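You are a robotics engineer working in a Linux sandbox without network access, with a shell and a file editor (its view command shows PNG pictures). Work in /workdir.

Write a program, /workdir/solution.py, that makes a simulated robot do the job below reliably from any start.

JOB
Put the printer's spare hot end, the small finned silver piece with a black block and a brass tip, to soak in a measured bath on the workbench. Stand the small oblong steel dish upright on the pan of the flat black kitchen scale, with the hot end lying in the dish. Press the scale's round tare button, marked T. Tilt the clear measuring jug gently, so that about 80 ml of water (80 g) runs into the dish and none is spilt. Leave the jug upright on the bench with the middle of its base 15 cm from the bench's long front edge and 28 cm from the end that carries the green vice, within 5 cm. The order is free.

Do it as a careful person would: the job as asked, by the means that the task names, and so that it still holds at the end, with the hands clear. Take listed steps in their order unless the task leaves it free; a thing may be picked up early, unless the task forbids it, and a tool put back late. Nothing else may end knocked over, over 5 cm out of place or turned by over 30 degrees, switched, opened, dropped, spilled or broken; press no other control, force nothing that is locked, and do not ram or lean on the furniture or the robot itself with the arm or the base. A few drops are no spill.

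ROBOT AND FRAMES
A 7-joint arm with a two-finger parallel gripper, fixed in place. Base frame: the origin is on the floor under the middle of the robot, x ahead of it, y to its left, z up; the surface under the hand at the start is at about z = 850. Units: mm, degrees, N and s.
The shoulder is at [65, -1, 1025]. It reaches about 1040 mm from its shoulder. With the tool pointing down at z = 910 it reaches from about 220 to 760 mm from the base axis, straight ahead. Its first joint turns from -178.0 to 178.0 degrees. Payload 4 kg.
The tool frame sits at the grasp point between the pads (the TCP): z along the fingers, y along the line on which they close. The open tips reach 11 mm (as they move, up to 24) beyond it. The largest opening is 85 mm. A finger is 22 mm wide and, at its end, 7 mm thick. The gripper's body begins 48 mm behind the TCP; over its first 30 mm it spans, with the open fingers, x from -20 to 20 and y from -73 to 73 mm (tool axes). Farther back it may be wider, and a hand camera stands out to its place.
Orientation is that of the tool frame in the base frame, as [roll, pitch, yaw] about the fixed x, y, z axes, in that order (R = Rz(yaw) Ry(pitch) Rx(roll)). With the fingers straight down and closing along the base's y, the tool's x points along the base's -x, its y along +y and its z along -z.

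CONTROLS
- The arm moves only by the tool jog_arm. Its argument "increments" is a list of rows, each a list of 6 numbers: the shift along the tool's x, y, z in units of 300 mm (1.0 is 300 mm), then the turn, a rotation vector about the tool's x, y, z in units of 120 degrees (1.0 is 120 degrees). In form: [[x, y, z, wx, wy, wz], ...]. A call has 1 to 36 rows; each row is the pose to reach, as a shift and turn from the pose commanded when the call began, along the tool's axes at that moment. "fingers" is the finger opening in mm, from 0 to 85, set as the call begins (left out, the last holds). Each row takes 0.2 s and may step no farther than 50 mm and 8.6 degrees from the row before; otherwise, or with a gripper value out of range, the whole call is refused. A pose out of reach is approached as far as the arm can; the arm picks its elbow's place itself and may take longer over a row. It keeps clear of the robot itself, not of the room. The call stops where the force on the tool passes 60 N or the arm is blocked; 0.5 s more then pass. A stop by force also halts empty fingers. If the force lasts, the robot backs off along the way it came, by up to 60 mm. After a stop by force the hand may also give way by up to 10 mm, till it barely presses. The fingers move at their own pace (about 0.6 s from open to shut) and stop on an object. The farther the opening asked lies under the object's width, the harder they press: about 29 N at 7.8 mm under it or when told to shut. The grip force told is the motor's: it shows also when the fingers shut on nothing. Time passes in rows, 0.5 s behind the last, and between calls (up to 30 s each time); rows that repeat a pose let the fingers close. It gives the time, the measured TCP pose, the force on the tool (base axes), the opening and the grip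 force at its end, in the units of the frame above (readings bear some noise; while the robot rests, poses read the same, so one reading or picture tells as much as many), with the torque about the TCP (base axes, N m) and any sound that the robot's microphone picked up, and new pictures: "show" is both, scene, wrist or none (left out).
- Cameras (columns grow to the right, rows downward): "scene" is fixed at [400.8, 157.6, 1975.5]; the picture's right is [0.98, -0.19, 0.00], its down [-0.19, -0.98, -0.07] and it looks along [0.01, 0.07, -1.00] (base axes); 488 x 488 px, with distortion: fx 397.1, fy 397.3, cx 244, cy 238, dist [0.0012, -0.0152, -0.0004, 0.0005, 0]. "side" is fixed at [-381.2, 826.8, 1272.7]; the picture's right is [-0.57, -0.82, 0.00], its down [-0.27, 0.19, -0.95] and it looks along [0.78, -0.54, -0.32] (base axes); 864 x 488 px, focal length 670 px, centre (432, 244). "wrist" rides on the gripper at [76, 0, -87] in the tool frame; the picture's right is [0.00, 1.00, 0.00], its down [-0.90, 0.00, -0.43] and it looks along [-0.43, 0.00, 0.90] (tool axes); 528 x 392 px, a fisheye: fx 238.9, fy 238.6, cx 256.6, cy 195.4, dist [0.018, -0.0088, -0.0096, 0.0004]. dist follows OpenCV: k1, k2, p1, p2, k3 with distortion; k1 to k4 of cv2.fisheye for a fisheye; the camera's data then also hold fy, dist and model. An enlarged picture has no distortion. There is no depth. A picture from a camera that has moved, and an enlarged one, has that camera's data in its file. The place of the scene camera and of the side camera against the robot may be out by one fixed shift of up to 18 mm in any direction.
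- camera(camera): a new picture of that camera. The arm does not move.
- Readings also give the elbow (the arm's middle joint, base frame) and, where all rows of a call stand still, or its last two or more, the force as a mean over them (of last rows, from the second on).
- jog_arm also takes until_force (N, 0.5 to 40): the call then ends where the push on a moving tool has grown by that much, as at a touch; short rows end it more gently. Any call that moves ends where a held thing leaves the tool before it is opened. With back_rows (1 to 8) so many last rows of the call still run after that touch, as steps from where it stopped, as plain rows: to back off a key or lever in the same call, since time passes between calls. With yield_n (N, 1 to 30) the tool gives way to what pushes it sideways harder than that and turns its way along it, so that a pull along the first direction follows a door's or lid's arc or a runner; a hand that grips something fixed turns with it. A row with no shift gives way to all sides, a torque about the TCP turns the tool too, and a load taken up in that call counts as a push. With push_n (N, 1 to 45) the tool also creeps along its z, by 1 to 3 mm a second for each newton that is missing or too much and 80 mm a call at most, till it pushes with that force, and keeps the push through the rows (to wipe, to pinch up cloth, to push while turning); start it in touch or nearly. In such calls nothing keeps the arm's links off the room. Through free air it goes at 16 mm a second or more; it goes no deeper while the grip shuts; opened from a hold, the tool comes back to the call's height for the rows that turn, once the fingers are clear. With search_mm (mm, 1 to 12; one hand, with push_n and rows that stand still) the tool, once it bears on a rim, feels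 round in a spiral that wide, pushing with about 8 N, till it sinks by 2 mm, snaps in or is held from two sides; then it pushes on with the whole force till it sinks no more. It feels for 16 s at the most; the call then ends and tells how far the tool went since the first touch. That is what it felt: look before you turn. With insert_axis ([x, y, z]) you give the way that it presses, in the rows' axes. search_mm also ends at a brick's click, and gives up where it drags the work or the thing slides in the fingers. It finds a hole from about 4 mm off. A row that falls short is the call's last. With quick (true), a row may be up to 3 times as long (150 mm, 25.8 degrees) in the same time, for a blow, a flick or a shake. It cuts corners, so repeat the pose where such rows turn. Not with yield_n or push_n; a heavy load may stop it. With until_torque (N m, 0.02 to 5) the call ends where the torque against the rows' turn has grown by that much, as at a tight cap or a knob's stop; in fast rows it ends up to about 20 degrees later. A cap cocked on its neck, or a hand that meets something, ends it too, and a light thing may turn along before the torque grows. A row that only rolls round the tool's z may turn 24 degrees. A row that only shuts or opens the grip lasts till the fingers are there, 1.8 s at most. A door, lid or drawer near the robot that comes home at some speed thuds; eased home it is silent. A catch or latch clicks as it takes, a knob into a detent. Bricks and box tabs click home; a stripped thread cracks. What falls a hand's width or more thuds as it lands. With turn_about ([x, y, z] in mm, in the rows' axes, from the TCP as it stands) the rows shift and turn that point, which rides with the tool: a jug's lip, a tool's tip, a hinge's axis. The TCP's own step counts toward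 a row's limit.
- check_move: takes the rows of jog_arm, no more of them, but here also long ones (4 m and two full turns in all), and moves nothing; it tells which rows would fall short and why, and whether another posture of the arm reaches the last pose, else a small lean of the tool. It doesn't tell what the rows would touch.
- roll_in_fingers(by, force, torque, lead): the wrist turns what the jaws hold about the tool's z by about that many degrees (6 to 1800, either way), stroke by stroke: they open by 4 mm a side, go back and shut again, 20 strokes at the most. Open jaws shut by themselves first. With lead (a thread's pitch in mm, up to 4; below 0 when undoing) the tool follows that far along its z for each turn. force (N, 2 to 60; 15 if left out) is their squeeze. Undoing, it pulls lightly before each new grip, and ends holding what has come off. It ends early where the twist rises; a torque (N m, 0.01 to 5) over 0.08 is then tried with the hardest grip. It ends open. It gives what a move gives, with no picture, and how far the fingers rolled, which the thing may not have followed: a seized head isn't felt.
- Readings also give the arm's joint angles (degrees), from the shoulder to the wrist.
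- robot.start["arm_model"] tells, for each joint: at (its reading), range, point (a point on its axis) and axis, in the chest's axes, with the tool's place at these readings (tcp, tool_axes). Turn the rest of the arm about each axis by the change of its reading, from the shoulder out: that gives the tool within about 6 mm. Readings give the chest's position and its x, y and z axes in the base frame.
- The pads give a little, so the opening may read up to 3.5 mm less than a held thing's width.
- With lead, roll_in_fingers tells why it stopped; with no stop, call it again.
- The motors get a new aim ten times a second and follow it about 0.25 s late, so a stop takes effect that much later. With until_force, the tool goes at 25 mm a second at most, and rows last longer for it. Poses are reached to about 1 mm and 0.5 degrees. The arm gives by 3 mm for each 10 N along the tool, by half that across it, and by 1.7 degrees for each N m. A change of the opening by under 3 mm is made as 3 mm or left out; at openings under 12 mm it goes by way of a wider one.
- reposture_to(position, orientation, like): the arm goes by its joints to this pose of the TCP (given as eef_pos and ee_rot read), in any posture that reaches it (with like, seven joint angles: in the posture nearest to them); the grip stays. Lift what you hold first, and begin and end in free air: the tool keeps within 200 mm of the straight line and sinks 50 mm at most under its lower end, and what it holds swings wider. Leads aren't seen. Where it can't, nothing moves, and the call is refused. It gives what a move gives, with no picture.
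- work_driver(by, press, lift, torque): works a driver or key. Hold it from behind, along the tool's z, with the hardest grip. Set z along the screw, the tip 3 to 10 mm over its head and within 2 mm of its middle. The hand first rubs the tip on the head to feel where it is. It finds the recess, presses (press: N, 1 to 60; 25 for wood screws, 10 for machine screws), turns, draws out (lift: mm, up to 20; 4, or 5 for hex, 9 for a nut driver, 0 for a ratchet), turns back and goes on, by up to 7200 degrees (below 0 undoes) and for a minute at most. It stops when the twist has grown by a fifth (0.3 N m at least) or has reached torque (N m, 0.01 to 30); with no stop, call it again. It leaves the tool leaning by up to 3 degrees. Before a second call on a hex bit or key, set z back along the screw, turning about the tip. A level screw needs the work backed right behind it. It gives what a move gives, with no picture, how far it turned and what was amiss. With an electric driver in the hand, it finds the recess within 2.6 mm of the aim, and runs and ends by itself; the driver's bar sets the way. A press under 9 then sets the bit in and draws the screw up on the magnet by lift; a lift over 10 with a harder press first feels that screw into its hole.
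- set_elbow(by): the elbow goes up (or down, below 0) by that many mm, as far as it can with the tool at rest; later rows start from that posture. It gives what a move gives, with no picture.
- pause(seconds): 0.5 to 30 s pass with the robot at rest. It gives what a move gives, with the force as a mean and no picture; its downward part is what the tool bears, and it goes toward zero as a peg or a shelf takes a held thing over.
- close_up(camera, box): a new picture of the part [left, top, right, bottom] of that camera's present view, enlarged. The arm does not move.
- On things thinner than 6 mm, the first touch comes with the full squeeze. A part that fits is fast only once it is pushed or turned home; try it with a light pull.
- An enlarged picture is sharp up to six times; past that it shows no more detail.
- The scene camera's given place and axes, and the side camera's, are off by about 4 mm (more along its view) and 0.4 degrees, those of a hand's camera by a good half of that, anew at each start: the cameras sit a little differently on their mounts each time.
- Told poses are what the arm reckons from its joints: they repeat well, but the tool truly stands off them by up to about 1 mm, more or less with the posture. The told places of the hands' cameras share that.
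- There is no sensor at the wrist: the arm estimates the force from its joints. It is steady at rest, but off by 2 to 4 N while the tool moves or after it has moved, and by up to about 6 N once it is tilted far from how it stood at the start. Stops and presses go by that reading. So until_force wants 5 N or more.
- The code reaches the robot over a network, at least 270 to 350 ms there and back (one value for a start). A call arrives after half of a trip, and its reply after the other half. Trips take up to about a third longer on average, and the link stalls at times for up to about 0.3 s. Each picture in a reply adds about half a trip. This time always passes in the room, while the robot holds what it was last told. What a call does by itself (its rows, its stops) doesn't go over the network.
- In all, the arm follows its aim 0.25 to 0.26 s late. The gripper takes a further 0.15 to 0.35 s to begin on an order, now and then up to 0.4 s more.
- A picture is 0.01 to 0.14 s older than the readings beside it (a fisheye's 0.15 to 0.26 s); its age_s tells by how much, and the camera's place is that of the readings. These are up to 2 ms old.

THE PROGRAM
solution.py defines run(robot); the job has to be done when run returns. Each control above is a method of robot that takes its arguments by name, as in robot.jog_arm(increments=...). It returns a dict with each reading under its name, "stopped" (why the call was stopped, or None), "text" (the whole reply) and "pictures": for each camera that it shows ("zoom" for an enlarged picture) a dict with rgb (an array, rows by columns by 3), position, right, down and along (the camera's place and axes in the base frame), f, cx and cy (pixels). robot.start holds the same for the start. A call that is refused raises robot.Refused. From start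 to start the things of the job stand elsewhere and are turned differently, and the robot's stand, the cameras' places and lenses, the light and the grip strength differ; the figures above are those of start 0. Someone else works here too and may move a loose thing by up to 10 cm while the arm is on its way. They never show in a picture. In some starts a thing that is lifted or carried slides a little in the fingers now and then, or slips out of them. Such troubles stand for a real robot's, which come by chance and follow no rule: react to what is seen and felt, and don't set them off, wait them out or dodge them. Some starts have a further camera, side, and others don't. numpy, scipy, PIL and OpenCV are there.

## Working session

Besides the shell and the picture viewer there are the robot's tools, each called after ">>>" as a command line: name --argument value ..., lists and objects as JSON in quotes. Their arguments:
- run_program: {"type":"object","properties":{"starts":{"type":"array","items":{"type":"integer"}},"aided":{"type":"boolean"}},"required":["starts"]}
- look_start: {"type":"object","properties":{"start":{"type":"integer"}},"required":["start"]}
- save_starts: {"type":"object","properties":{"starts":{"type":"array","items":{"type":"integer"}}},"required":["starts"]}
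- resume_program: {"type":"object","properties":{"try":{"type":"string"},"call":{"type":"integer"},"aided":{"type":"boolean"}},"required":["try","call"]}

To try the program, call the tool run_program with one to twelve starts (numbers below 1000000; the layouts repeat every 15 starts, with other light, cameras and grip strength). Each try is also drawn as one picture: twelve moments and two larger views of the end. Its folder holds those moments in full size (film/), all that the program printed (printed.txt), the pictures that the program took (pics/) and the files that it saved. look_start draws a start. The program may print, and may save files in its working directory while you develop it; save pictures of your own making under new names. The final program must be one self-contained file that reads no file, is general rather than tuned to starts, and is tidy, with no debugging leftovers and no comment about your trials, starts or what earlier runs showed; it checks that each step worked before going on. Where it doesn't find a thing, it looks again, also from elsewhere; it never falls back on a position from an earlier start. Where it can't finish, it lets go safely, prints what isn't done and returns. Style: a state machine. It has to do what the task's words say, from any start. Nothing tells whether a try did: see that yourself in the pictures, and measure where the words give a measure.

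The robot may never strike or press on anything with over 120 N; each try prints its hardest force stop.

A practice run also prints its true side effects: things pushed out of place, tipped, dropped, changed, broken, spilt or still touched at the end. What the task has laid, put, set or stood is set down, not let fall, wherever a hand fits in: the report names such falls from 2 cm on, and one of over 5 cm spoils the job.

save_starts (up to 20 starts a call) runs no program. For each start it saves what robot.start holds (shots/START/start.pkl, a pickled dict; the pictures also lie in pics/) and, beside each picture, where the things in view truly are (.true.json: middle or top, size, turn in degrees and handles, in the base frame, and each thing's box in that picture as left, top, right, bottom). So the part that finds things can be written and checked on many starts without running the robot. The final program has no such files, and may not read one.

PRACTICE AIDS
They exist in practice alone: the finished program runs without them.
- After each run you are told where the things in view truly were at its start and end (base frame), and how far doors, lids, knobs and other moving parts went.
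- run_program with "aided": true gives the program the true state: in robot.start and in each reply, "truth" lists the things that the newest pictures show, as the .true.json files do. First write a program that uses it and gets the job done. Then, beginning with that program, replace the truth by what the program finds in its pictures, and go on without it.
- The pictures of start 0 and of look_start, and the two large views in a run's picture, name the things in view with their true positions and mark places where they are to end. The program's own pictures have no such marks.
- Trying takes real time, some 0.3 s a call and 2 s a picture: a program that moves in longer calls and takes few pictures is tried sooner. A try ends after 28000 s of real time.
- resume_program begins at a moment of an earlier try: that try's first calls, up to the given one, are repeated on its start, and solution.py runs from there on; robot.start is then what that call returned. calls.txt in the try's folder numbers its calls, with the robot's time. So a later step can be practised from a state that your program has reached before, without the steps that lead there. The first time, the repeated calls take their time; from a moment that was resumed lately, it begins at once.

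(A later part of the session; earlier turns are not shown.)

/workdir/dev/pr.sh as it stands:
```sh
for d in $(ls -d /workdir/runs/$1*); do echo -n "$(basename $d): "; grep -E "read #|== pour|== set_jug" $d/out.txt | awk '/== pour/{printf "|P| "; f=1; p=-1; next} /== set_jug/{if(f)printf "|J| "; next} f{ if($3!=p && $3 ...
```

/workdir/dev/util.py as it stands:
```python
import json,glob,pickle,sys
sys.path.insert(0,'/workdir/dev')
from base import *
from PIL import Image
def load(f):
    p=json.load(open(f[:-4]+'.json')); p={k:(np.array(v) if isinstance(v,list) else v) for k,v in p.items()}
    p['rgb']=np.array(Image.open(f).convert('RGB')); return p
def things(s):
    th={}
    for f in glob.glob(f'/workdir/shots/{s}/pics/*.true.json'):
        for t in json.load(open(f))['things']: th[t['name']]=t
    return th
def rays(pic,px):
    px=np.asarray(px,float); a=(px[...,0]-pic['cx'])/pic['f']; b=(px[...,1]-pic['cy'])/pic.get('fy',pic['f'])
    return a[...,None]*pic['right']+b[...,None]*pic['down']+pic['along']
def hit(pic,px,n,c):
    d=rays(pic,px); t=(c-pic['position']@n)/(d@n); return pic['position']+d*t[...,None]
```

>>> run_program --starts '[53,54,55,56,57,58,63,64,65,66]' --aided true

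```text
start 53: the program ran to its end; ended at 440 s after 251 calls; force stops 0; side effects: spilled 5 ml or g; something was spilt; picture: runs/035_start53/film.png
truly, at the start (base frame, mm): spare hot end middle [599.0, 203.0, 861.0], turned 35.0 degrees; steel dish middle [513.0, 106.0, 864.0], turned -128.0 degrees; kitchen scale tare button middle [242.0, 494.0, 869.0], slid to -0.0 (shut 0.0, open 2.0); measuring jug middle [721.0, 156.0, 922.0], turned -45.0 degrees; workbench top [438.0, 311.0, 850.0], turned -135.0 degrees; kitchen scale pan top [276.0, 606.0, 868.0], turned -45.0 degrees; nail brush middle [488.0, 262.0, 867.0], turned -53.0 degrees; small bolt middle [620.0, 116.0, 854.0], turned 65.0 degrees; purple battery cell middle [584.0, 291.0, 859.0], turned -142.0 degrees; green battery cell middle [549.0, 327.0, 859.0], turned -130.0 degrees; printed gear middle [707.0, 35.0, 854.0], turned -135.0 degrees
truly, at the end (base frame, mm): spare hot end middle [270.0, 615.0, 883.0], turned 136.0 degrees; steel dish middle [276.0, 611.0, 882.0], turned -46.0 degrees; kitchen scale tare button middle [242.0, 494.0, 869.0], slid to -0.0 (shut 0.0, open 2.0); measuring jug middle [647.0, -105.0, 922.0], turned -45.0 degrees; workbench top [438.0, 311.0, 850.0], turned -135.0 degrees; kitchen scale pan top [276.0, 606.0, 868.0], turned -45.0 degrees; printed gear middle [707.0, 35.0, 854.0], turned -135.0 degrees; small bolt middle [620.0, 116.0, 854.0], turned 65.0 degrees; felt applicator middle [799.0, 21.0, 872.0], turned -125.0 degrees; sponge middle [816.0, -63.0, 866.0]; nail brush middle [488.0, 262.0, 867.0], turned -53.0 degrees
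truly, parts that move: kitchen scale tare button slides from 0 (shut) to 2 (open) mm: -0 at the start, -0 to 1.5 on the way, -0 at the end; bath dial turns from 0 (shut) to 120 (open) degrees: 0 at the start, 0 to 0 on the way, 0 at the end; soldering dial turns from 0 (shut) to 220 (open) degrees: 0 at the start, 0 to 0 on the way, 0 at the end; hot plate dial turns from 0 (shut) to 220 (open) degrees: 0 at the start, 0 to 0 on the way, 0 at the end; dryer dial turns from 0 (shut) to 270 (open) degrees: 0 at the start, 0 to 0 on the way, 0 at the end; dryer lid turns from 0 (shut) to 100 (open) degrees: -0 at the start, -0 to -0 on the way, -0 at the end; vice jaw slides from 0 (shut) to 80 (open) mm: -0 at the start, -0 to -0 on the way, -0 at the end
The job is done.

start 54: the program ran to its end; ended at 403 s after 233 calls; force stops 0; side effects: none; picture: runs/035_start54/film.png
truly, at the start (base frame, mm): spare hot end middle [597.0, 197.0, 861.0], turned -105.0 degrees; steel dish middle [468.0, 134.0, 864.0], turned 122.0 degrees; kitchen scale tare button middle [242.0, 494.0, 869.0], slid to -0.0 (shut 0.0, open 2.0); measuring jug middle [721.0, 156.0, 922.0], turned -45.0 degrees; workbench top [438.0, 311.0, 850.0], turned -135.0 degrees; kitchen scale pan top [276.0, 606.0, 868.0], turned -45.0 degrees; green circuit board middle [382.0, 431.0, 858.0], turned -135.0 degrees; blue circuit board middle [435.0, 378.0, 858.0], turned -125.0 degrees; nail brush middle [488.0, 262.0, 867.0], turned -53.0 degrees; half printed block middle [421.0, 520.0, 858.0], turned -108.0 degrees; green battery cell middle [549.0, 327.0, 859.0], turned -130.0 degrees; kitchen scale middle [264.0, 593.0, 859.0], turned -45.0 degrees; solder wire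 dispenser middle [529.0, 383.0, 858.0], turned -132.0 degrees; cordless soldering iron middle [580.0, 524.0, 1029.0], turned -135.0 degrees; solder paste tin middle [475.0, 515.0, 858.0], turned -45.0 degrees; purple battery cell middle [584.0, 291.0, 859.0], turned -142.0 degrees
truly, at the end (base frame, mm): spare hot end middle [283.0, 620.0, 883.0], turned -46.0 degrees; steel dish middle [287.0, 614.0, 882.0], turned -45.0 degrees; kitchen scale tare button middle [242.0, 494.0, 869.0], slid to -0.0 (shut 0.0, open 2.0); measuring jug middle [656.0, -114.0, 922.0], turned -47.0 degrees; workbench top [438.0, 311.0, 850.0], turned -135.0 degrees; kitchen scale pan top [276.0, 606.0, 868.0], turned -45.0 degrees; printed gear middle [707.0, 35.0, 854.0], turned -135.0 degrees; small bolt middle [620.0, 116.0, 854.0], turned 65.0 degrees; sponge middle [816.0, -63.0, 866.0]; felt applicator middle [799.0, 21.0, 872.0], turned -125.0 degrees; nail brush middle [488.0, 262.0, 867.0], turned -53.0 degrees
truly, parts that move: kitchen scale tare button slides from 0 (shut) to 2 (open) mm: -0 at the start, -0 to 1.5 on the way, -0 at the end; dryer dial turns from 0 (shut) to 270 (open) degrees: 0 at the start, 0 to 0 on the way, 0 at the end; hot plate dial turns from 0 (shut) to 220 (open) degrees: 0 at the start, 0 to 0 on the way, 0 at the end; soldering dial turns from 0 (shut) to 220 (open) degrees: 0 at the start, 0 to 0 on the way, 0 at the end; bath dial turns from 0 (shut) to 120 (open) degrees: 0 at the start, 0 to 0 on the way, 0 at the end; sprung charger contact slides from 0 (shut) to 5 (open) mm: -0 at the start, -0 to -0 on the way, -0 at the end; dryer lid turns from 0 (shut) to 100 (open) degrees: -0 at the start, -0 to -0 on the way, -0 at the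 end; vice jaw slides from 0 (shut) to 80 (open) mm: -0 at the start, -0 to -0 on the way, -0 at the end
The job is done.

start 55: the program ran to its end; ended at 473 s after 262 calls; force stops 0; side effects: none; picture: runs/035_start55/film.png
truly, at the start (base frame, mm): spare hot end middle [527.0, 267.0, 861.0], turned -105.0 degrees; steel dish middle [389.0, 216.0, 864.0], turned -23.0 degrees; kitchen scale tare button middle [171.0, 564.0, 869.0], slid to -0.0 (shut 0.0, open 2.0); measuring jug middle [650.0, 226.0, 922.0], turned -45.0 degrees; workbench top [368.0, 382.0, 850.0], turned -135.0 degrees; kitchen scale pan top [206.0, 677.0, 868.0], turned -45.0 degrees; small bolt middle [550.0, 187.0, 854.0], turned 65.0 degrees; printed gear middle [636.0, 106.0, 854.0], turned -135.0 degrees; felt applicator middle [728.0, 92.0, 872.0], turned -125.0 degrees; nail brush middle [417.0, 332.0, 867.0], turned -53.0 degrees; sponge middle [745.0, 7.0, 866.0]; purple battery cell middle [514.0, 362.0, 859.0], turned -142.0 degrees; green battery cell middle [479.0, 397.0, 859.0], turned -130.0 degrees; bath dial middle [752.0, 272.0, 887.0], turned to 0.0 degrees (shut 0.0, open 120.0); bed glue tin middle [788.0, 173.0, 860.0], turned -135.0 degrees; red wire end middle [346.0, 383.0, 851.0], turned -75.0 degrees
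truly, at the end (base frame, mm): spare hot end middle [206.0, 688.0, 883.0], turned -43.0 degrees; steel dish middle [210.0, 684.0, 882.0], turned 135.0 degrees; kitchen scale tare button middle [171.0, 564.0, 869.0], slid to -0.0 (shut 0.0, open 2.0); measuring jug middle [577.0, -30.0, 922.0], turned -43.0 degrees; workbench top [368.0, 382.0, 850.0], turned -135.0 degrees; kitchen scale pan top [206.0, 677.0, 868.0], turned -45.0 degrees; printed gear middle [636.0, 106.0, 854.0], turned -135.0 degrees; small bolt middle [550.0, 187.0, 854.0], turned 65.0 degrees; sponge middle [745.0, 7.0, 866.0]; felt applicator middle [728.0, 92.0, 872.0], turned -125.0 degrees; bed glue tin middle [788.0, 173.0, 860.0], turned -135.0 degrees
truly, parts that move: kitchen scale tare button slides from 0 (shut) to 2 (open) mm: -0 at the start, -0 to 1.5 on the way, -0 at the end; bath dial turns from 0 (shut) to 120 (open) degrees: 0 at the start, 0 to 0 on the way, 0 at the end; dryer dial turns from 0 (shut) to 270 (open) degrees: 0 at the start, 0 to 0 on the way, 0 at the end; hot plate dial turns from 0 (shut) to 220 (open) degrees: 0 at the start, 0 to 0 on the way, 0 at the end; soldering dial turns from 0 (shut) to 220 (open) degrees: 0 at the start, 0 to 0 on the way, 0 at the end; dryer lid turns from 0 (shut) to 100 (open) degrees: -0 at the start, -0 to -0 on the way, -0 at the end; vice jaw slides from 0 (shut) to 80 (open) mm: -0 at the start, -0 to -0 on the way, -0 at the end
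set dish: the hand did not get where it was sent (stopped in row 2: the held thing left the tool; the commanded pose is now the measured one)
The job is done.

start 56: the program ran to its end; ended at 434 s after 260 calls; force stops 0; side effects: none; picture: runs/035_start56/film.png
truly, at the start (base frame, mm): spare hot end middle [550.0, 244.0, 861.0], turned 141.0 degrees; steel dish middle [622.0, 304.0, 864.0], turned -139.0 degrees; kitchen scale tare button middle [206.0, 529.0, 869.0], slid to -0.0 (shut 0.0, open 2.0); measuring jug middle [686.0, 191.0, 922.0], turned -45.0 degrees; workbench top [403.0, 347.0, 850.0], turned -135.0 degrees; kitchen scale pan top [241.0, 641.0, 868.0], turned -45.0 degrees; nail brush middle [452.0, 297.0, 867.0], turned -53.0 degrees
truly, at the end (base frame, mm): spare hot end middle [250.0, 656.0, 883.0], turned 135.0 degrees; steel dish middle [252.0, 651.0, 882.0], turned -45.0 degrees; kitchen scale tare button middle [206.0, 529.0, 869.0], slid to -0.0 (shut 0.0, open 2.0); measuring jug middle [621.0, -74.0, 922.0], turned -48.0 degrees; workbench top [403.0, 347.0, 850.0], turned -135.0 degrees; kitchen scale pan top [241.0, 641.0, 868.0], turned -45.0 degrees; printed gear middle [672.0, 71.0, 854.0], turned -135.0 degrees; small bolt middle [585.0, 151.0, 854.0], turned 65.0 degrees; sponge middle [781.0, -28.0, 866.0]; felt applicator middle [764.0, 57.0, 872.0], turned -125.0 degrees; bed glue tin middle [824.0, 138.0, 860.0], turned -135.0 degrees
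truly, parts that move: kitchen scale tare button slides from 0 (shut) to 2 (open) mm: -0 at the start, -0 to 1.4 on the way, -0 at the end; bath dial turns from 0 (shut) to 120 (open) degrees: 0 at the start, 0 to 0 on the way, 0 at the end; soldering dial turns from 0 (shut) to 220 (open) degrees: 0 at the start, 0 to 0 on the way, 0 at the end; dryer dial turns from 0 (shut) to 270 (open) degrees: 0 at the start, 0 to 0 on the way, 0 at the end; hot plate dial turns from 0 (shut) to 220 (open) degrees: 0 at the start, 0 to 0 on the way, 0 at the end; sprung charger contact slides from 0 (shut) to 5 (open) mm: -0 at the start, -0 to -0 on the way, -0 at the end; vice jaw slides from 0 (shut) to 80 (open) mm: -0 at the start, -0 to -0 on the way, -0 at the end
The job is done.

start 57: the program ran to its end; ended at 406 s after 229 calls; force stops 0; side effects: none; picture: runs/035_start57/film.png
truly, at the start (base frame, mm): spare hot end middle [525.0, 282.0, 861.0], turned -100.0 degrees; steel dish middle [373.0, 263.0, 864.0], turned -50.0 degrees; kitchen scale tare button middle [171.0, 564.0, 869.0], slid to -0.0 (shut 0.0, open 2.0); measuring jug middle [650.0, 226.0, 922.0], turned -45.0 degrees; workbench top [368.0, 382.0, 850.0], turned -135.0 degrees; kitchen scale pan top [206.0, 677.0, 868.0], turned -45.0 degrees; nail brush middle [417.0, 332.0, 867.0], turned -53.0 degrees; purple battery cell middle [514.0, 362.0, 859.0], turned -142.0 degrees; green battery cell middle [479.0, 397.0, 859.0], turned -130.0 degrees; blue circuit board middle [364.0, 449.0, 858.0], turned -125.0 degrees; small bolt middle [550.0, 187.0, 854.0], turned 65.0 degrees; solder wire dispenser middle [458.0, 454.0, 858.0], turned -132.0 degrees; cordless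 soldering iron middle [509.0, 594.0, 1029.0], turned -135.0 degrees; green circuit board middle [311.0, 502.0, 858.0], turned -135.0 degrees; soldering dial middle [485.0, 533.0, 886.0], turned to 0.0 degrees (shut 0.0, open 220.0); small bolt middle [226.0, 490.0, 854.0], turned -115.0 degrees
truly, at the end (base frame, mm): spare hot end middle [211.0, 690.0, 883.0], turned 135.0 degrees; steel dish middle [215.0, 686.0, 882.0], turned -45.0 degrees; kitchen scale tare button middle [171.0, 564.0, 869.0], slid to -0.0 (shut 0.0, open 2.0); measuring jug middle [596.0, -22.0, 922.0], turned -45.0 degrees; workbench top [368.0, 382.0, 850.0], turned -135.0 degrees; kitchen scale pan top [206.0, 677.0, 868.0], turned -45.0 degrees; printed gear middle [636.0, 106.0, 854.0], turned -135.0 degrees; small bolt middle [550.0, 187.0, 854.0], turned 65.0 degrees; sponge middle [745.0, 7.0, 866.0]; felt applicator middle [728.0, 92.0, 872.0], turned -125.0 degrees; bed glue tin middle [788.0, 173.0, 860.0], turned -135.0 degrees; bath dial middle [752.0, 272.0, 887.0], turned to 0.0 degrees (shut 0.0, open 120.0)
truly, parts that move: kitchen scale tare button slides from 0 (shut) to 2 (open) mm: -0 at the start, -0 to 1.4 on the way, -0 at the end; soldering dial turns from 0 (shut) to 220 (open) degrees: 0 at the start, 0 to 0 on the way, 0 at the end; bath dial turns from 0 (shut) to 120 (open) degrees: 0 at the start, 0 to 0 on the way, 0 at the end; dryer dial turns from 0 (shut) to 270 (open) degrees: 0 at the start, 0 to 0 on the way, 0 at the end; hot plate dial turns from 0 (shut) to 220 (open) degrees: 0 at the start, 0 to 0 on the way, 0 at the end; sprung charger contact slides from 0 (shut) to 5 (open) mm: -0 at the start, -0 to -0 on the way, -0 at the end;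 vice jaw slides from 0 (shut) to 80 (open) mm: -0 at the start, -0 to -0 on the way, -0 at the end
The job is done.

start 58: the program ran to its end; ended at 651 s after 351 calls; force stops 0; side effects: none; picture: runs/035_start58/film.png
truly, at the start (base frame, mm): spare hot end middle [562.0, 232.0, 861.0], turned -105.0 degrees; steel dish middle [466.0, 121.0, 864.0], turned 171.0 degrees; kitchen scale tare button middle [206.0, 529.0, 869.0], slid to -0.0 (shut 0.0, open 2.0); measuring jug middle [686.0, 191.0, 922.0], turned -45.0 degrees; workbench top [403.0, 347.0, 850.0], turned -135.0 degrees; kitchen scale pan top [241.0, 641.0, 868.0], turned -45.0 degrees; small bolt middle [261.0, 455.0, 854.0], turned -115.0 degrees; small bolt middle [273.0, 492.0, 854.0], turned -5.0 degrees; green circuit board middle [346.0, 467.0, 858.0], turned -135.0 degrees; red wire end middle [381.0, 347.0, 851.0], turned -75.0 degrees; blue wire end middle [315.0, 535.0, 851.0], turned -120.0 degrees; blue circuit board middle [399.0, 414.0, 858.0], turned -125.0 degrees; kitchen scale middle [228.0, 629.0, 859.0], turned -45.0 degrees; nail brush middle [452.0, 297.0, 867.0], turned -53.0 degrees; half printed block middle [385.0, 555.0, 858.0], turned -108.0 degrees
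truly, at the end (base frame, mm): spare hot end middle [251.0, 658.0, 883.0], turned -46.0 degrees; steel dish middle [256.0, 650.0, 882.0], turned -46.0 degrees; kitchen scale tare button middle [206.0, 529.0, 869.0], slid to -0.0 (shut 0.0, open 2.0); measuring jug middle [621.0, -72.0, 922.0], turned -47.0 degrees; workbench top [403.0, 347.0, 850.0], turned -135.0 degrees; kitchen scale pan top [241.0, 641.0, 868.0], turned -45.0 degrees; printed gear middle [672.0, 71.0, 854.0], turned -135.0 degrees; small bolt middle [585.0, 151.0, 854.0], turned 65.0 degrees; sponge middle [781.0, -28.0, 866.0]; felt applicator middle [764.0, 57.0, 872.0], turned -125.0 degrees; bed glue tin middle [824.0, 138.0, 860.0], turned -135.0 degrees
truly, parts that move: kitchen scale tare button slides from 0 (shut) to 2 (open) mm: -0 at the start, -0 to 1.4 on the way, -0 at the end; dryer dial turns from 0 (shut) to 270 (open) degrees: 0 at the start, 0 to 0 on the way, 0 at the end; hot plate dial turns from 0 (shut) to 220 (open) degrees: 0 at the start, 0 to 0 on the way, 0 at the end; soldering dial turns from 0 (shut) to 220 (open) degrees: 0 at the start, 0 to 0 on the way, 0 at the end; bath dial turns from 0 (shut) to 120 (open) degrees: 0 at the start, 0 to 0 on the way, 0 at the end; sprung charger contact slides from 0 (shut) to 5 (open) mm: -0 at the start, -0 to -0 on the way, -0 at the end; vice jaw slides from 0 (shut) to 80 (open) mm: -0 at the start, -0 to -0 on the way, -0 at the end
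set dish: the hand did not get where it was sent (stopped in row 14: the held thing left the tool; the commanded pose is now the measured one)
lay hot end: the hand did not get where it was sent (stopped in row 11: the held thing left the tool; the commanded pose is now the measured one)
fetch hot end: the hand did not get where it was sent (stopped in row 5: the held thing left the tool; the commanded pose is now the measured one)
bring jug: the jug has slid too far in the fingers
bring jug: the jug has slid too far in the fingers
set jug: the jug has slid too far in the fingers
The job is done.

start 63: the program ran to its end; ended at 420 s after 241 calls; force stops 0; side effects: none; picture: runs/035_start63/film.png
truly, at the start (base frame, mm): spare hot end middle [597.0, 267.0, 861.0], turned -105.0 degrees; steel dish middle [482.0, 190.0, 864.0], turned 9.0 degrees; kitchen scale tare button middle [242.0, 564.0, 869.0], slid to -0.0 (shut 0.0, open 2.0); measuring jug middle [721.0, 226.0, 922.0], turned -45.0 degrees; workbench top [438.0, 382.0, 850.0], turned -135.0 degrees; kitchen scale pan top [276.0, 677.0, 868.0], turned -45.0 degrees; green circuit board middle [382.0, 502.0, 858.0], turned -135.0 degrees; blue circuit board middle [435.0, 449.0, 858.0], turned -125.0 degrees; nail brush middle [488.0, 332.0, 867.0], turned -53.0 degrees
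truly, at the end (base frame, mm): spare hot end middle [270.0, 688.0, 883.0], turned -45.0 degrees; steel dish middle [277.0, 684.0, 882.0], turned 136.0 degrees; kitchen scale tare button middle [242.0, 564.0, 869.0], slid to -0.0 (shut 0.0, open 2.0); measuring jug middle [649.0, -20.0, 922.0], turned -35.0 degrees; workbench top [438.0, 382.0, 850.0], turned -135.0 degrees; kitchen scale pan top [276.0, 677.0, 868.0], turned -45.0 degrees; printed gear middle [707.0, 106.0, 854.0], turned -135.0 degrees; small bolt middle [620.0, 187.0, 854.0], turned 65.0 degrees; sponge middle [816.0, 7.0, 866.0]; felt applicator middle [799.0, 92.0, 872.0], turned -125.0 degrees; nail brush middle [488.0, 332.0, 867.0], turned -53.0 degrees
truly, parts that move: kitchen scale tare button slides from 0 (shut) to 2 (open) mm: -0 at the start, -0 to 1.5 on the way, -0 at the end; dryer dial turns from 0 (shut) to 270 (open) degrees: 0 at the start, 0 to 0 on the way, 0 at the end; bath dial turns from 0 (shut) to 120 (open) degrees: 0 at the start, 0 to 0 on the way, 0 at the end; hot plate dial turns from 0 (shut) to 220 (open) degrees: 0 at the start, 0 to 0 on the way, 0 at the end; soldering dial turns from 0 (shut) to 220 (open) degrees: 0 at the start, 0 to 0 on the way, 0 at the end; dryer lid turns from 0 (shut) to 100 (open) degrees: -0 at the start, -0 to -0 on the way, -0 at the end; vice jaw slides from 0 (shut) to 80 (open) mm: -0 at the start, -0 to -0 on the way, -0 at the end
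The job is done.

start 64: the program ran to its end; ended at 390 s after 222 calls; force stops 0; side effects: none; picture: runs/035_start64/film.png
truly, at the start (base frame, mm): spare hot end middle [633.0, 232.0, 861.0], turned -105.0 degrees; steel dish middle [555.0, 138.0, 864.0], turned 164.0 degrees; kitchen scale tare button middle [277.0, 529.0, 869.0], slid to -0.0 (shut 0.0, open 2.0); measuring jug middle [757.0, 191.0, 922.0], turned -45.0 degrees; workbench top [474.0, 347.0, 850.0], turned -135.0 degrees; kitchen scale pan top [312.0, 641.0, 868.0], turned -45.0 degrees; nail brush middle [523.0, 297.0, 867.0], turned -53.0 degrees; green circuit board middle [417.0, 467.0, 858.0], turned -135.0 degrees; blue circuit board middle [470.0, 414.0, 858.0], turned -125.0 degrees; green battery cell middle [585.0, 362.0, 859.0], turned -130.0 degrees; half printed block middle [456.0, 555.0, 858.0], turned -108.0 degrees; solder wire dispenser middle [564.0, 419.0, 858.0], turned -132.0 degrees; purple battery cell middle [620.0, 327.0, 859.0], turned -142.0 degrees
truly, at the end (base frame, mm): spare hot end middle [311.0, 655.0, 883.0], turned -45.0 degrees; steel dish middle [317.0, 649.0, 882.0], turned -45.0 degrees; kitchen scale tare button middle [277.0, 529.0, 869.0], slid to -0.0 (shut 0.0, open 2.0); measuring jug middle [690.0, -67.0, 922.0], turned -44.0 degrees; workbench top [474.0, 347.0, 850.0], turned -135.0 degrees; kitchen scale pan top [312.0, 641.0, 868.0], turned -45.0 degrees; printed gear middle [742.0, 71.0, 854.0], turned -135.0 degrees; small bolt middle [656.0, 151.0, 854.0], turned 65.0 degrees; felt applicator middle [834.0, 57.0, 872.0], turned -125.0 degrees; sponge middle [851.0, -28.0, 866.0]; nail brush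 middle [523.0, 297.0, 867.0], turned -53.0 degrees
truly, parts that move: kitchen scale tare button slides from 0 (shut) to 2 (open) mm: -0 at the start, -0 to 1.5 on the way, -0 at the end; dryer dial turns from 0 (shut) to 270 (open) degrees: 0 at the start, 0 to 0 on the way, 0 at the end; bath dial turns from 0 (shut) to 120 (open) degrees: 0 at the start, 0 to 0 on the way, 0 at the end; hot plate dial turns from 0 (shut) to 220 (open) degrees: 0 at the start, 0 to 0 on the way, 0 at the end; soldering dial turns from 0 (shut) to 220 (open) degrees: 0 at the start, 0 to 0 on the way, 0 at the end; sprung charger contact slides from 0 (shut) to 5 (open) mm: -0 at the start, -0 to -0 on the way, -0 at the end; dryer lid turns from 0 (shut) to 100 (open) degrees: -0 at the start, -0 to -0 on the way, -0 at the end; vice jaw slides from 0 (shut) to 80 (open) mm: -0 at the start, -0 to -0 on the way, -0 at the end
The job is done.

start 65: the program ran to its end; ended at 26 s after 26 calls; force stops 0; side effects: none; picture: runs/035_start65/film.png
truly, at the start (base frame, mm): spare hot end middle [501.0, 273.0, 861.0], turned -60.0 degrees; steel dish middle [587.0, 340.0, 864.0], turned -139.0 degrees; kitchen scale tare button middle [171.0, 564.0, 869.0], slid to -0.0 (shut 0.0, open 2.0); measuring jug middle [650.0, 226.0, 922.0], turned -45.0 degrees; workbench top [368.0, 382.0, 850.0], turned -135.0 degrees; kitchen scale pan top [206.0, 677.0, 868.0], turned -45.0 degrees; small bolt middle [226.0, 490.0, 854.0], turned -115.0 degrees; small bolt middle [237.0, 527.0, 854.0], turned -5.0 degrees; green circuit board middle [311.0, 502.0, 858.0], turned -135.0 degrees; blue circuit board middle [364.0, 449.0, 858.0], turned -125.0 degrees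; blue wire end middle [280.0, 570.0, 851.0], turned -120.0 degrees; nail brush middle [417.0, 332.0, 867.0], turned -53.0 degrees; kitchen scale middle [193.0, 664.0, 859.0], turned -45.0 degrees; half printed block middle [350.0, 591.0, 858.0], turned -108.0 degrees; yellow wire end middle [406.0, 520.0, 851.0], turned -25.0 degrees; small bolt middle [45.0, 676.0, 854.0], turned -60.0 degrees
truly, at the end (base frame, mm): spare hot end middle [501.0, 273.0, 861.0], turned -60.0 degrees; steel dish middle [587.0, 340.0, 864.0], turned -139.0 degrees; kitchen scale tare button middle [171.0, 564.0, 869.0], slid to -0.0 (shut 0.0, open 2.0); measuring jug middle [650.0, 226.0, 922.0], turned -45.0 degrees; workbench top [368.0, 382.0, 850.0], turned -135.0 degrees; kitchen scale pan top [206.0, 677.0, 868.0], turned -45.0 degrees; small bolt middle [226.0, 490.0, 854.0], turned -115.0 degrees; small bolt middle [237.0, 527.0, 854.0], turned -5.0 degrees; kitchen scale middle [193.0, 664.0, 859.0], turned -45.0 degrees; paste dabber middle [97.0, 738.0, 875.0], turned -115.0 degrees; blue wire end middle [280.0, 570.0, 851.0], turned -120.0 degrees; sanding block middle [35.0, 778.0, 865.0], turned -135.0 degrees; green circuit board middle [311.0, 502.0, 858.0], turned -135.0 degrees; dryer dial middle [123.0, 802.0, 892.0], turned to 0.0 degrees (shut 0.0, open 270.0); snapped print support middle [-51.0, 783.0, 858.0], turned -67.0 degrees
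truly, parts that move: kitchen scale tare button slides from 0 (shut) to 2 (open) mm: -0 at the start, -0 to -0 on the way, -0 at the end; dryer dial turns from 0 (shut) to 270 (open) degrees: 0 at the start, 0 to 0 on the way, 0 at the end
survey: the hand did not get where it was sent (stopped in row 1: the arm was blocked (arm near the robot's body); the commanded pose is now the measured one)
survey: the hand did not get where it was sent (stopped in row 1: the arm was blocked (arm near the robot's body); the commanded pose is now the measured one)
survey: the hand did not get where it was sent (stopped in row 1: the arm was blocked (arm near the robot's body); the commanded pose is now the measured one)
survey: the hand did not get where it was sent (stopped in row 1: the arm was blocked (arm near the robot's body); the commanded pose is now the measured one)
survey: the hand did not get where it was sent (stopped in row 1: the arm was blocked (arm near the robot's body); the commanded pose is now the measured one)
survey: the hand did not get where it was sent (stopped in row 1: the arm was blocked (arm near the robot's body); the commanded pose is now the measured one)
survey: the hand did not get where it was sent (stopped in row 1: the arm was blocked (arm near the robot's body); the commanded pose is now the measured one)
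survey: the hand did not get where it was sent (stopped in row 1: the arm was blocked (arm near the robot's body); the commanded pose is now the measured one)
Not done: the dish is not standing on the pan; the hot end is not lying in the dish; the scale is not tared; the dish does not hold about 80 g of water; the jug is not standing at its place.

start 66: the program ran to its end; ended at 448 s after 259 calls; force stops 0; side effects: none; picture: runs/035_start66/film.png
truly, at the start (base frame, mm): spare hot end middle [597.0, 267.0, 861.0], turned -105.0 degrees; steel dish middle [452.0, 233.0, 864.0], turned 146.0 degrees; kitchen scale tare button middle [242.0, 564.0, 869.0], slid to -0.0 (shut 0.0, open 2.0); measuring jug middle [721.0, 226.0, 922.0], turned -45.0 degrees; workbench top [438.0, 382.0, 850.0], turned -135.0 degrees; kitchen scale pan top [276.0, 677.0, 868.0], turned -45.0 degrees; nail brush middle [488.0, 332.0, 867.0], turned -53.0 degrees; blue circuit board middle [435.0, 449.0, 858.0], turned -125.0 degrees; purple battery cell middle [584.0, 362.0, 859.0], turned -142.0 degrees; green battery cell middle [549.0, 397.0, 859.0], turned -130.0 degrees
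truly, at the end (base frame, mm): spare hot end middle [284.0, 687.0, 883.0], turned -44.0 degrees; steel dish middle [286.0, 682.0, 882.0], turned 135.0 degrees; kitchen scale tare button middle [242.0, 564.0, 869.0], slid to -0.0 (shut 0.0, open 2.0); measuring jug middle [648.0, -24.0, 922.0], turned -42.0 degrees; workbench top [438.0, 382.0, 850.0], turned -135.0 degrees; kitchen scale pan top [276.0, 677.0, 868.0], turned -45.0 degrees; printed gear middle [707.0, 106.0, 854.0], turned -135.0 degrees; small bolt middle [620.0, 187.0, 854.0], turned 65.0 degrees; sponge middle [816.0, 7.0, 866.0]; felt applicator middle [799.0, 92.0, 872.0], turned -125.0 degrees; nail brush middle [488.0, 332.0, 867.0], turned -53.0 degrees
truly, parts that move: kitchen scale tare button slides from 0 (shut) to 2 (open) mm: -0 at the start, -0 to 1.5 on the way, -0 at the end; soldering dial turns from 0 (shut) to 220 (open) degrees: 0 at the start, 0 to 0 on the way, 0 at the end; dryer dial turns from 0 (shut) to 270 (open) degrees: 0 at the start, 0 to 0 on the way, 0 at the end; bath dial turns from 0 (shut) to 120 (open) degrees: 0 at the start, 0 to 0 on the way, 0 at the end; hot plate dial turns from 0 (shut) to 220 (open) degrees: 0 at the start, 0 to 0 on the way, 0 at the end; vice jaw slides from 0 (shut) to 80 (open) mm: -0 at the start, -0 to -0 on the way, -0 at the end
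The job is done.
```

```bash
cd /workdir/dev; python3 summ.py 035; bash pr.sh 035; cat ../runs/035_start65/out.txt | head -30; cat ../runs/035_start65/calls.txt | cut -c1-250 | head -30
```

```text
035_start53 S.dD.hH.T.jBPPJ.c | sc 0.87 di 0.85 0.74 0.61 he 0.82 0.92 0.73 jug 0.70 0.33 front 0.65 | onset ['39.0'] max 43.5 None 2 g 82 early ['0.7', '-0.8', '3.1']
035_start54 S.dD.hH.T.jBPPJ.c | sc 0.77 di 0.86 0.66 0.62 he 0.85 0.97 0.86 jug 0.73 0.30 front 0.80 | onset ['38.7'] max 42.3 None 2 g 79 early ['0.4', '3.6', '4.4']
035_start55 S.dD!.dD.hH.T.jBPJ.c | sc 0.87 di 0.82 0.67 0.63 he 0.87 0.96 0.84 jug 0.66 0.27 front 0.73 | onset ['47.9'] max 51.1 None 2 g 79 early ['0.4', '1.1', '3.5']
       !! set dish: the hand did not get where it was sent (stopped in row 2: the held thing left the tool; the commanded pose is now the measured one)
035_start56 S.dD.hH.T.jBPPJ.c | sc 0.88 di 0.86 0.78 0.63 he 0.80 0.94 0.80 jug 0.70 0.18 front 0.86 | onset ['46.5'] max 51.7 None 2 g 79 early ['1.0', '6.2', '6.6']
035_start57 S.dD.hH.T.jBPPJ.c | sc 0.82 di 0.82 0.69 0.61 he 0.86 0.89 0.59 jug 0.69 0.45 front 0.77 | onset ['36.4'] max 41.3 None 2 g 79 early ['0.5', '0.3', '1.5']
035_start58 S.dD!.dD.hH!.h!.hH.T.jB!.jB!.jBPPJ!.c | sc 0.84 di 0.59 0.65 0.61 he 0.52 0.90 0.72 jug 0.55 0.14 front 0.84 | onset ['35.2'] max 39.5 None 3 g 77 early ['0.3', '0.1']
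       !! set dish: the hand did not get where it was sent (stopped in row 14: the held thing left the tool; the commanded pose is now the measured one)
       !! lay hot end: the hand did not get where it was sent (stopped in row 11: the held thing left the tool; the commanded pose is now the measured one)
       !! fetch hot end: the hand did not get where it was sent (stopped in row 5: the held thing left the tool; the commanded pose is now the measured one)
       !! bring jug: the jug has slid too far in the fingers
       !! bring jug: the jug has slid too far in the fingers
       !! set jug: the jug has slid too far in the fingers
035_start63 S.dD.hH.T.jBPPJ.c | sc 0.85 di 0.87 0.66 0.62 he 0.81 0.98 0.91 jug 0.68 0.40 front 0.69 | onset ['42.5'] max 47.4 None 1 g 81 early ['0.9', '1.4', '1.4']
035_start64 S.dD.hH.T.jBPPJ.c | sc 0.87 di 0.86 0.67 0.62 he 0.85 0.96 0.86 jug 0.68 0.27 front 0.69 | onset ['37.4'] max 41.9 None 2 g 79 early ['0.0', '2.2', '0.8']
035_start65 S!S!S!S!S!S!S!S!X | sc - di - - - he - - - jug - - front - | onset [] max 0 None 0 g - early []
       !! survey: the hand did not get where it was sent (stopped in row 1: the arm was blocked (arm near the robot's body); the commanded pose is now the me
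       !! survey: the hand did not get where it was sent (stopped in row 1: the arm was blocked (arm near the robot's body); the commanded pose is now the me
       !! survey: the hand did not get where it was sent (stopped in row 1: the arm was blocked (arm near the robot's body); the commanded pose is now the me
       !! survey: the hand did not get where it was sent (stopped in row 1: the arm was blocked (arm near the robot's body); the commanded pose is now the me
       !! survey: the hand did not get where it was sent (stopped in row 1: the arm was blocked (arm near the robot's body); the commanded pose is now the me
       !! survey: the hand did not get where it was sent (stopped in row 1: the arm was blocked (arm near the robot's body); the commanded pose is now the me
       !! survey: the hand did not get where it was sent (stopped in row 1: the arm was blocked (arm near the robot's body); the commanded pose is now the me
       !! survey: the hand did not get where it was sent (stopped in row 1: the arm was blocked (arm near the robot's body); the commanded pose is now the me
       !! Not done: the dish is not standing on the pan; the hot end is not lying in the dish; the scale is not tared; the dish does not hold about 80 g of w
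035_start66 S.dD.hH.T.jBPPJ.c | sc 0.87 di 0.77 0.66 0.61 he 0.84 0.94 0.86 jug 0.67 0.31 front 0.72 | onset ['42.6'] max 47.1 None 2 g 78 early ['0.5', '1.5', '1.3']
035_start53: |P| 5 12 19 25 34 41 49 53 57 61 64 . |P| 64 . . . . 66 68 70 71 74 76 80 82 . |J| None 82 . 
035_start54: |P| 6 15 20 26 35 38 42 49 55 70 71 . |P| 71 . . . . . 72 . 73 76 79 . |J| None 79 . 
035_start55: |P| 3 11 17 24 32 41 42 49 56 63 79 . |J| None 79 . 
035_start56: |P| 2 9 18 24 35 41 43 50 57 73 . |P| 73 . . . . . . . . . . . . . . 75 78 79 . |J| None 79 . 
035_start57: |P| 3 7 13 19 25 34 40 41 43 49 58 71 . |P| 71 . . . . . 72 73 . 74 75 77 79 . |J| None 79 . 
035_start58: |P| 5 12 18 22 27 36 41 48 56 59 . |P| 59 . . 60 . 63 66 69 74 77 . |J| None 77 . 
035_start63: |P| 2 4 12 17 22 32 38 42 44 53 70 73 . |P| 73 . . . . . . . . . 74 76 79 81 . |J| None 81 . 
035_start64: |P| 5 9 16 22 28 34 43 44 48 59 63 . |P| 63 . . . . 64 65 69 76 79 . |J| None 79 . 
035_start65: 
035_start66: |P| 2 4 7 12 15 23 34 39 40 46 52 59 72 . |P| 72 . . . . . . 73 74 77 78 . |J| None 78 . 
== survey t=0 cpu=1 [ 123.6  355.2 1122.6] gap 85.1 q [ 79.   6.  -0.  86.   0.  88. 100.]
!! survey: the hand did not get where it was sent (stopped in row 1: the arm was blocked (arm near the robot's body); the commanded pose is now the measured one)
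== recover t=8 cpu=1 [  21.8  492.4 1154. ] gap 45.2 q [ 79.  13. -20.  75.   6.  75.  -4.]
== survey t=8 cpu=1 [  21.8  492.4 1154. ] gap 45.2 q [ 79.  13. -20.  75.   6.  75.  -4.]
!! survey: the hand did not get where it was sent (stopped in row 1: the arm was blocked (arm near the robot's body); the commanded pose is now the measured one)
== recover t=11 cpu=1 [  21.8  492.4 1154. ] gap 0.0 q [ 79.  13. -20.  75.   6.  75.  -4.]
== survey t=11 cpu=1 [  21.8  492.4 1154. ] gap 0.0 q [ 79.  13. -20.  75.   6.  75.  -4.]
!! survey: the hand did not get where it was sent (stopped in row 1: the arm was blocked (arm near the robot's body); the commanded pose is now the measured one)
== recover t=13 cpu=1 [  21.8  492.4 1154. ] gap 0.0 q [ 79.  13. -20.  75.   6.  75.  -4.]
== survey t=13 cpu=1 [  21.8  492.4 1154. ] gap 0.0 q [ 79.  13. -20.  75.   6.  75.  -4.]
!! survey: the hand did not get where it was sent (stopped in row 1: the arm was blocked (arm near the robot's body); the commanded pose is now the measured one)
== recover t=16 cpu=1 [  21.8  492.4 1154. ] gap 0.0 q [ 79.  13. -20.  75.   6.  75.  -4.]
== survey t=16 cpu=1 [  21.8  492.4 1154. ] gap 0.0 q [ 79.  13. -20.  75.   6.  75.  -4.]
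!! survey: the hand did not get where it was sent (stopped in row 1: the arm was blocked (arm near the robot's body); the commanded pose is now the measured one)
== recover t=18 cpu=1 [  21.8  492.4 1154. ] gap 0.0 q [ 79.  13. -20.  75.   6.  75.  -4.]
== survey t=18 cpu=1 [  21.8  492.4 1154. ] gap 0.0 q [ 79.  13. -20.  75.   6.  75.  -4.]
!! survey: the hand did not get where it was sent (stopped in row 1: the arm was blocked (arm near the robot's body); the commanded pose is now the measured one)
== recover t=20 cpu=2 [  21.8  492.4 1154. ] gap 0.0 q [ 79.  13. -20.  75.   6.  75.  -4.]
== survey t=20 cpu=2 [  21.8  492.4 1154. ] gap 0.0 q [ 79.  13. -20.  75.   6.  75.  -4.]
!! survey: the hand did not get where it was sent (stopped in row 1: the arm was blocked (arm near the robot's body); the commanded pose is now the measured one)
== recover t=23 cpu=2 [  21.8  492.4 1154. ] gap 0.0 q [ 79.  13. -20.  75.   6.  75.  -4.]
== survey t=23 cpu=2 [  21.8  492.4 1154. ] gap 0.0 q [ 79.  13. -20.  75.   6.  75.  -4.]
!! survey: the hand did not get where it was sent (stopped in row 1: the arm was blocked (arm near the robot's body); the commanded pose is now the measured one)
== recover t=25 cpu=2 [  21.8  492.4 1154. ] gap 0.0 q [ 79.  13. -20.  75.   6.  75.  -4.]
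== give_up t=25 cpu=2 [  21.8  492.4 1154. ] gap 0.0 q [ 79.  13. -20.  75.   6.  75.  -4.]
== report t=25 cpu=2 [  21.8  492.4 1154. ] gap 0.0 q [ 79.  13. -20.  75.   6.  75.  -4.]
!! Not done: the dish is not standing on the pan; the hot end is not lying in the dish; the scale is not tared; the dish does not hold about 80 g of water; the jug is not standing at its place.
goal None
1 0.2 s camera
2 0.7 s camera
3 7.0 s jog_arm
4 8.1 s jog_arm
5 9.6 s jog_arm
6 10.6 s jog_arm
7 12.1 s jog_arm
8 13.2 s jog_arm
9 14.6 s jog_arm
10 15.6 s jog_arm
11 17.0 s jog_arm
12 18.1 s jog_arm
13 19.5 s jog_arm
14 20.5 s jog_arm
15 21.9 s jog_arm
16 22.9 s jog_arm
17 24.4 s jog_arm
18 25.4 s jog_arm
```

```bash
cd /workdir/dev; sed -n '/== fetch_jug/,$p' ../runs/035_start53/out.txt | cut -c1-170; cat lg.py; cat t12.py
```

```text
== fetch_jug t=218 cpu=36 [ 253.8  456.7 1144.3] gap 0.0 q [ 54.  12.  -1.  81. -21.  71.  22.]
    #32 look_for locate jug 0.78 [708.5 164.5 850. ] -45 off 1 err [-1.3 -2.8] 0
    pinch gap 8.0
    #33 figures 0.37
== bring_jug t=243 cpu=37 [ 656.6  145.3 1015.7] gap 8.0 q [  6.  51.  21.  42. -45. 102. -61.]
    #34 figures 0.34
    #34 figures 0.37
    track_jug (array([114. ,  32. ,  22.5]), array([-6., -2.,  2.]), 8.0)
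    #35 figures 0.33
    #35 figures 0.36
    track_jug (array([114.,  32.,  23.]), array([-6., -2.,  2.]), 8.0)
    #36 figures 0.35
    #36 figures 0.35
    track_jug (array([114.,  32.,  22.]), array([-6., -2.,  2.]), 8.0)
    #37 figures 0.42
    #37 figures 0.43
    track_jug (array([115.,  32.,  22.]), array([-6., -2.,  2.]), 8.0)
    #38 figures 0.36
    #38 figures 0.42
    track_jug (array([116.,  32.,  23.]), array([-6., -2.,  2.]), 8.0)
    #39 figures 0.46
    #39 figures 0.47
    track_jug (array([114.,  32.,  22.]), array([-6., -2.,  2.]), 8.0)
    #40 figures 0.42
    #40 figures 0.44
    track_jug (array([115. ,  32. ,  22.5]), array([-6., -2.,  2.]), 8.0)
    #41 figures 0.42
    #41 figures 0.45
    track_jug (array([115. ,  32. ,  22.5]), array([-6., -2.,  2.]), 8.0)
    #42 dish front 0.65 [-1.8  6.8  0. ] -2.0
== pour t=275 cpu=38 [ 288.4  523.  1022.1] gap 8.0 q [  71.   26.    7.   80.   -4.   59. -127.]
    read #43 0 tilt 22.4 t 275.4 gap 8.0
    read #44 0 tilt 22.4 t 278.4 gap 8.0
    read #45 0 tilt 23.4 t 280.5 gap 8.0
    read #46 0 tilt 24.4 t 282.6 gap 8.0
    read #47 0 tilt 25.4 t 284.6 gap 8.0
    read #48 0 tilt 26.4 t 286.6 gap 7.6
    read #49 0 tilt 27.4 t 288.7 gap 7.6
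    #50 figures 0.43
    #50 figures 0.50
    track_jug (array([116. ,  27. ,  23.5]), array([-6., -2.,  2.]), 6.5)
    read #51 0 tilt 22.0 t 293.6 gap 6.5
    read #52 0 tilt 23.0 t 295.6 gap 6.5
    read #53 0 tilt 24.0 t 297.7 gap 6.5
    read #54 0 tilt 25.0 t 299.8 gap 6.5
    read #55 0 tilt 26.0 t 301.8 gap 6.5
    read #56 0 tilt 27.0 t 303.8 gap 6.5
    read #57 0 tilt 28.0 t 305.9 gap 6.5
    read #58 0 tilt 29.0 t 308.0 gap 6.1
    read #59 0 tilt 30.0 t 310.0 gap 6.1
    read #60 0 tilt 31.0 t 312.1 gap 6.1
    read #61 0 tilt 32.0 t 314.2 gap 6.1
    read #62 0 tilt 33.0 t 316.3 gap 6.1
    read #63 0 tilt 34.0 t 318.3 gap 6.1
    read #64 0 tilt 35.0 t 320.5 gap 6.1
    read #65 0 tilt 36.0 t 322.6 gap 6.1
    read #66 0 tilt 37.0 t 324.6 gap 6.1
    read #67 0 tilt 38.0 t 326.7 gap 6.1
    read #68 5 tilt 39.0 t 328.7 gap 6.1
    read #69 12 tilt 39.5 t 330.6 gap 6.1
    read #70 19 tilt 39.9 t 332.4 gap 6.1
    read #71 25 tilt 40.4 t 334.3 gap 6.1
    read #72 34 tilt 40.8 t 336.2 gap 6.1
    read #73 41 tilt 41.3 t 338.2 gap 6.1
    read #74 49 tilt 41.7 t 340.0 gap 6.1
    read #75 53 tilt 41.8 t 341.8 gap 6.1
    read #76 57 tilt 42.1 t 343.7 gap 6.1
    read #77 61 tilt 42.3 t 345.5 gap 6.1
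    read #78 64 tilt 32.8 t 348.2 gap 6.1
    read #79 64 tilt 32.8 t 350.6 gap 6.1
== pour t=354 cpu=41 [261.  539.6 992.5] gap 6.1 q [  89.   40.   17.   64.   12.   78. -150.]
    read #80 64 tilt 39.8 t 353.9 gap 6.1
    read #81 64 tilt 39.8 t 356.3 gap 6.1
    read #82 64 tilt 40.3 t 358.3 gap 6.1
    read #83 64 tilt 40.8 t 360.4 gap 6.1
    read #84 64 tilt 41.3 t 362.4 gap 6.1
    read #85 66 tilt 41.9 t 364.4 gap 6.1
    read #86 68 tilt 42.2 t 366.3 gap 6.1
    read #87 70 tilt 42.6 t 368.2 gap 6.1
    read #88 71 tilt 42.9 t 370.0 gap 6.1
    read #89 74 tilt 43.2 t 371.8 gap 6.1
    read #90 76 tilt 43.3 t 373.6 gap 6.1
    read #91 80 tilt 43.5 t 375.4 gap 6.1
    read #92 82 tilt 34.0 t 378.1 gap 6.1
    read #93 82 tilt 34.0 t 380.5 gap 6.1
== set_jug t=380 cpu=42 [267.4 538.  999.3] gap 6.1 q [  86.   35.   14.   70.   10.   70. -144.]
    #94 figures 0.38
    #94 figures 0.41
    track_jug (array([119. ,  25. ,  24.5]), array([-6., -2.,  2.]), 6.1)
    #95 figures 0.38
    #95 figures 0.38
    track_jug (array([119.,  25.,  24.]), array([-6., -2.,  2.]), 6.1)
    #96 figures 0.33
    #96 figures 0.35
    track_jug (array([119. ,  25. ,  24.5]), array([-6., -2.,  2.]), 6.1)
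    #97 figures 0.41
    #97 figures 0.41
    track_jug (array([119.,  25.,  24.]), array([-6., -2.,  2.]), 6.1)
    lower early 3.1 gap 6.1
== inspect t=417 cpu=42 [ 584.1 -113.2 1030.7] gap 30.0 q [-10.  44.  34.  53. -40. 106. -36.]
    #98 look_for locate scale 0.93 [261.9 589.7 850. ] -45 off 0 err [ 0.8 -3.8] 0
    read #99 None tilt None t 428.5 gap 0.0
    read #100 82 tilt None t 430.6 gap 0.0
    read #101 82 tilt None t 430.6 gap 0.0
== check_jug t=431 cpu=43 [ 254.5  455.5 1144.1] gap 0.0 q [ 51.  12.  -4.  82. -21.  71.  22.]
    #102 look_for locate jug 0.74 [634.3 -94.7 850. ] -45 off 4 err [-2.8 -1.6] 0
== report t=439 cpu=44 [ 553.8  -83.6 1142.8] gap 0.0 q [15. 13. 33. 79. -9. 72.  8.]
!! The job is done.
goal [636.4 -98.1 850. ]
from util import *
def log(run):
    L=pickle.load(open(f'/workdir/runs/{run}/log.pkl' if not run.startswith('/') else run,'rb'))
    for e in L:
        p=e['pic']; p['rgb']=cv2.imdecode(p.pop('png'),1)
        for k in ('position','right','down','along'): p[k]=np.array(p[k],float)
    return L
def sheet(ims,out,cols,cell,labels=None):
    ims=[np.float32(i) for i in ims]
    ims=[cv2.resize(np.dstack([i]*3) if i.ndim==2 else i,(cell,int(i.shape[0]*cell/i.shape[1])),interpolation=cv2.INTER_AREA if i.shape[1]>cell else cv2.INTER_LINEAR) for i in ims]
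    h=max(i.shape[0] for i in ims); S=np.zeros((h*((len(ims)+cols-1)//cols),cell*cols,3),np.uint8)
    for k,i in enumerate(ims):
        i=np.ascontiguousarray(np.clip(i,0,255).astype(np.uint8))
        if labels: cv2.putText(i,str(labels[k]),(3,12),0,.42,(255,0,255),1,cv2.LINE_AA)
        S[h*(k//cols):h*(k//cols)+i.shape[0],cell*(k%cols):cell*(k%cols+1)]=i
    cv2.imwrite('/workdir/dev/'+out,S[...,::-1])
if __name__=='__main__':
    import re
    L=[e for r in sys.argv[4:] for e in log(r) if re.search(sys.argv[1],e['tag']+' '+e['cam'])]
    sheet([e['pic']['rgb'] for e in L],'m0.png',int(sys.argv[2]),int(sys.argv[3]),[e['tag'] for e in L])
from lg import log
import sys
from scipy.optimize import least_squares
exec(open('pure.py').read()); src=open('t_lib.py').read(); exec(src[src.index('def jug_truth'):])
np.set_printoptions(precision=1,suppress=True,linewidth=170)
for r in sys.argv[1:]:
  for e in log(r):
    t=e['truth'].get('measuring jug')
    if t and ('figures' in e['tag'] or 'bring' in e['tag']):
        o,Q,x=jug_truth(t); h,G=Q.T@(e['p']-o),Q.T@e['R']
        f=least_squares(lambda c:np.r_[rim_grip(*c)[0]-h,2*turn_vector(G.T@rim_grip(*c)[1])],RIM_GRIP)
        d=e['poses']['dish']; print(e['tag'][:22],'rim',f.x,'res',f.fun,'tilt',t['tilt'],'lip',d[1].T@(o+Q@LIP-d[0]),'gap',e['gap'])
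```

```bash
cd /workdir/dev; sed -i 's/,RIM_GRIP)/,RIM_GRIPS[0])/' t12.py; python3 t12.py 035_start53; python3 lg.py '^(4[2-9]|50|5[89]|6[7-9]|7[0-9]|8[4-9]|9[0-8]) ' 7 230 035_start53; ls ../runs/035_start53/film
```

```text
33 fetch_jug/see_figur rim [117.1  31.6  22.4] res [-0.6  0.5  0.   0.5  0.  -0.7] tilt 0 lip [545.9  -0.6 126.1] gap 8.0
34 bring_jug/carry/tra rim [116.9  32.7  23.7] res [-0.8  2.1  0.1 -2.1 -0.1  0.4] tilt 1 lip [545.2   1.  168.3] gap 8.0
35 bring_jug/carry/tra rim [117.   32.4  23.5] res [-0.4  2.2  0.1 -1.7 -0.1  0.3] tilt 1 lip [547.7 -97.6 169.5] gap 8.0
36 bring_jug/carry/tra rim [116.9  32.5  22.9] res [-0.8  2.3  0.1 -1.8 -0.1  0.2] tilt 1 lip [ 550.6 -196.5  168.5] gap 8.0
37 bring_jug/carry/tra rim [116.5  32.6  23.4] res [-0.4  2.3  0.1 -2.5 -0.1  0.8] tilt 1 lip [  71.9 -208.6  168.3] gap 8.0
38 bring_jug/carry/tra rim [117.   32.7  23.4] res [ 0.6  2.3  0.1 -1.7 -0.1  0.7] tilt 1 lip [  70.4 -104.7  172.5] gap 8.0
39 bring_jug/carry/tra rim [117.   32.5  23.5] res [-0.3  1.3  0.1 -1.7 -0.1  0.6] tilt 1 lip [ 67.9   1.  172.3] gap 8.0
40 bring_jug/follow_sl rim [116.9  31.7  22. ] res [-1.   0.9  0.   0.2  0.  -0.8] tilt 13 lip [ 35.5  -3.4 164.1] gap 8.0
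41 bring_jug/follow_sl rim [117.4  31.1  21.9] res [-0.5  0.4  0.   1.7  0.1 -1.3] tilt 24 lip [ 10.5  -3.7 149.6] gap 8.0
42 bring_jug rim [117.2  31.2  21.1] res [-1.6 -0.2 -0.1  2.   0.2 -2. ] tilt 23 lip [ 13.9  -3.5 152.6] gap 8.0
50 pour/follow_slide/t rim [119.9  25.7  21.1] res [-3.7 -1.8 -0.2  4.4  0.3 -3.3] tilt 24 lip [ -0.8  -9.1 139.3] gap 6.5
94 set_jug/carry/track rim [119.9  27.7  25. ] res [-1.9  4.9  0.2 -5.8 -0.3  0.8] tilt 2 lip [ 63.7  -1.9 174.3] gap 6.1
95 set_jug/carry/track rim [119.8  26.2  21.8] res [-1.2  2.8  0.1 -1.2 -0.  -0.7] tilt 1 lip [  64.5 -105.3  173.2] gap 6.1
96 set_jug/carry/track rim [120.3  24.5  21.3] res [-1.3  0.9  0.   2.5  0.2 -1.9] tilt 2 lip [  67.7 -213.5  166.9] gap 6.1
97 set_jug/carry/track rim [120.   26.4  22.8] res [-1.8  3.5  0.1 -2.  -0.1 -0.8] tilt 1 lip [ 681.8 -231.8  164.3] gap 6.1
00_0s.png
01_21s.png
02_43s.png
03_80s.png
04_106s.png
05_133s.png
06_168s.png
07_201s.png
08_256s.png
09_316s.png
10_374s.png
11_440s.png
```

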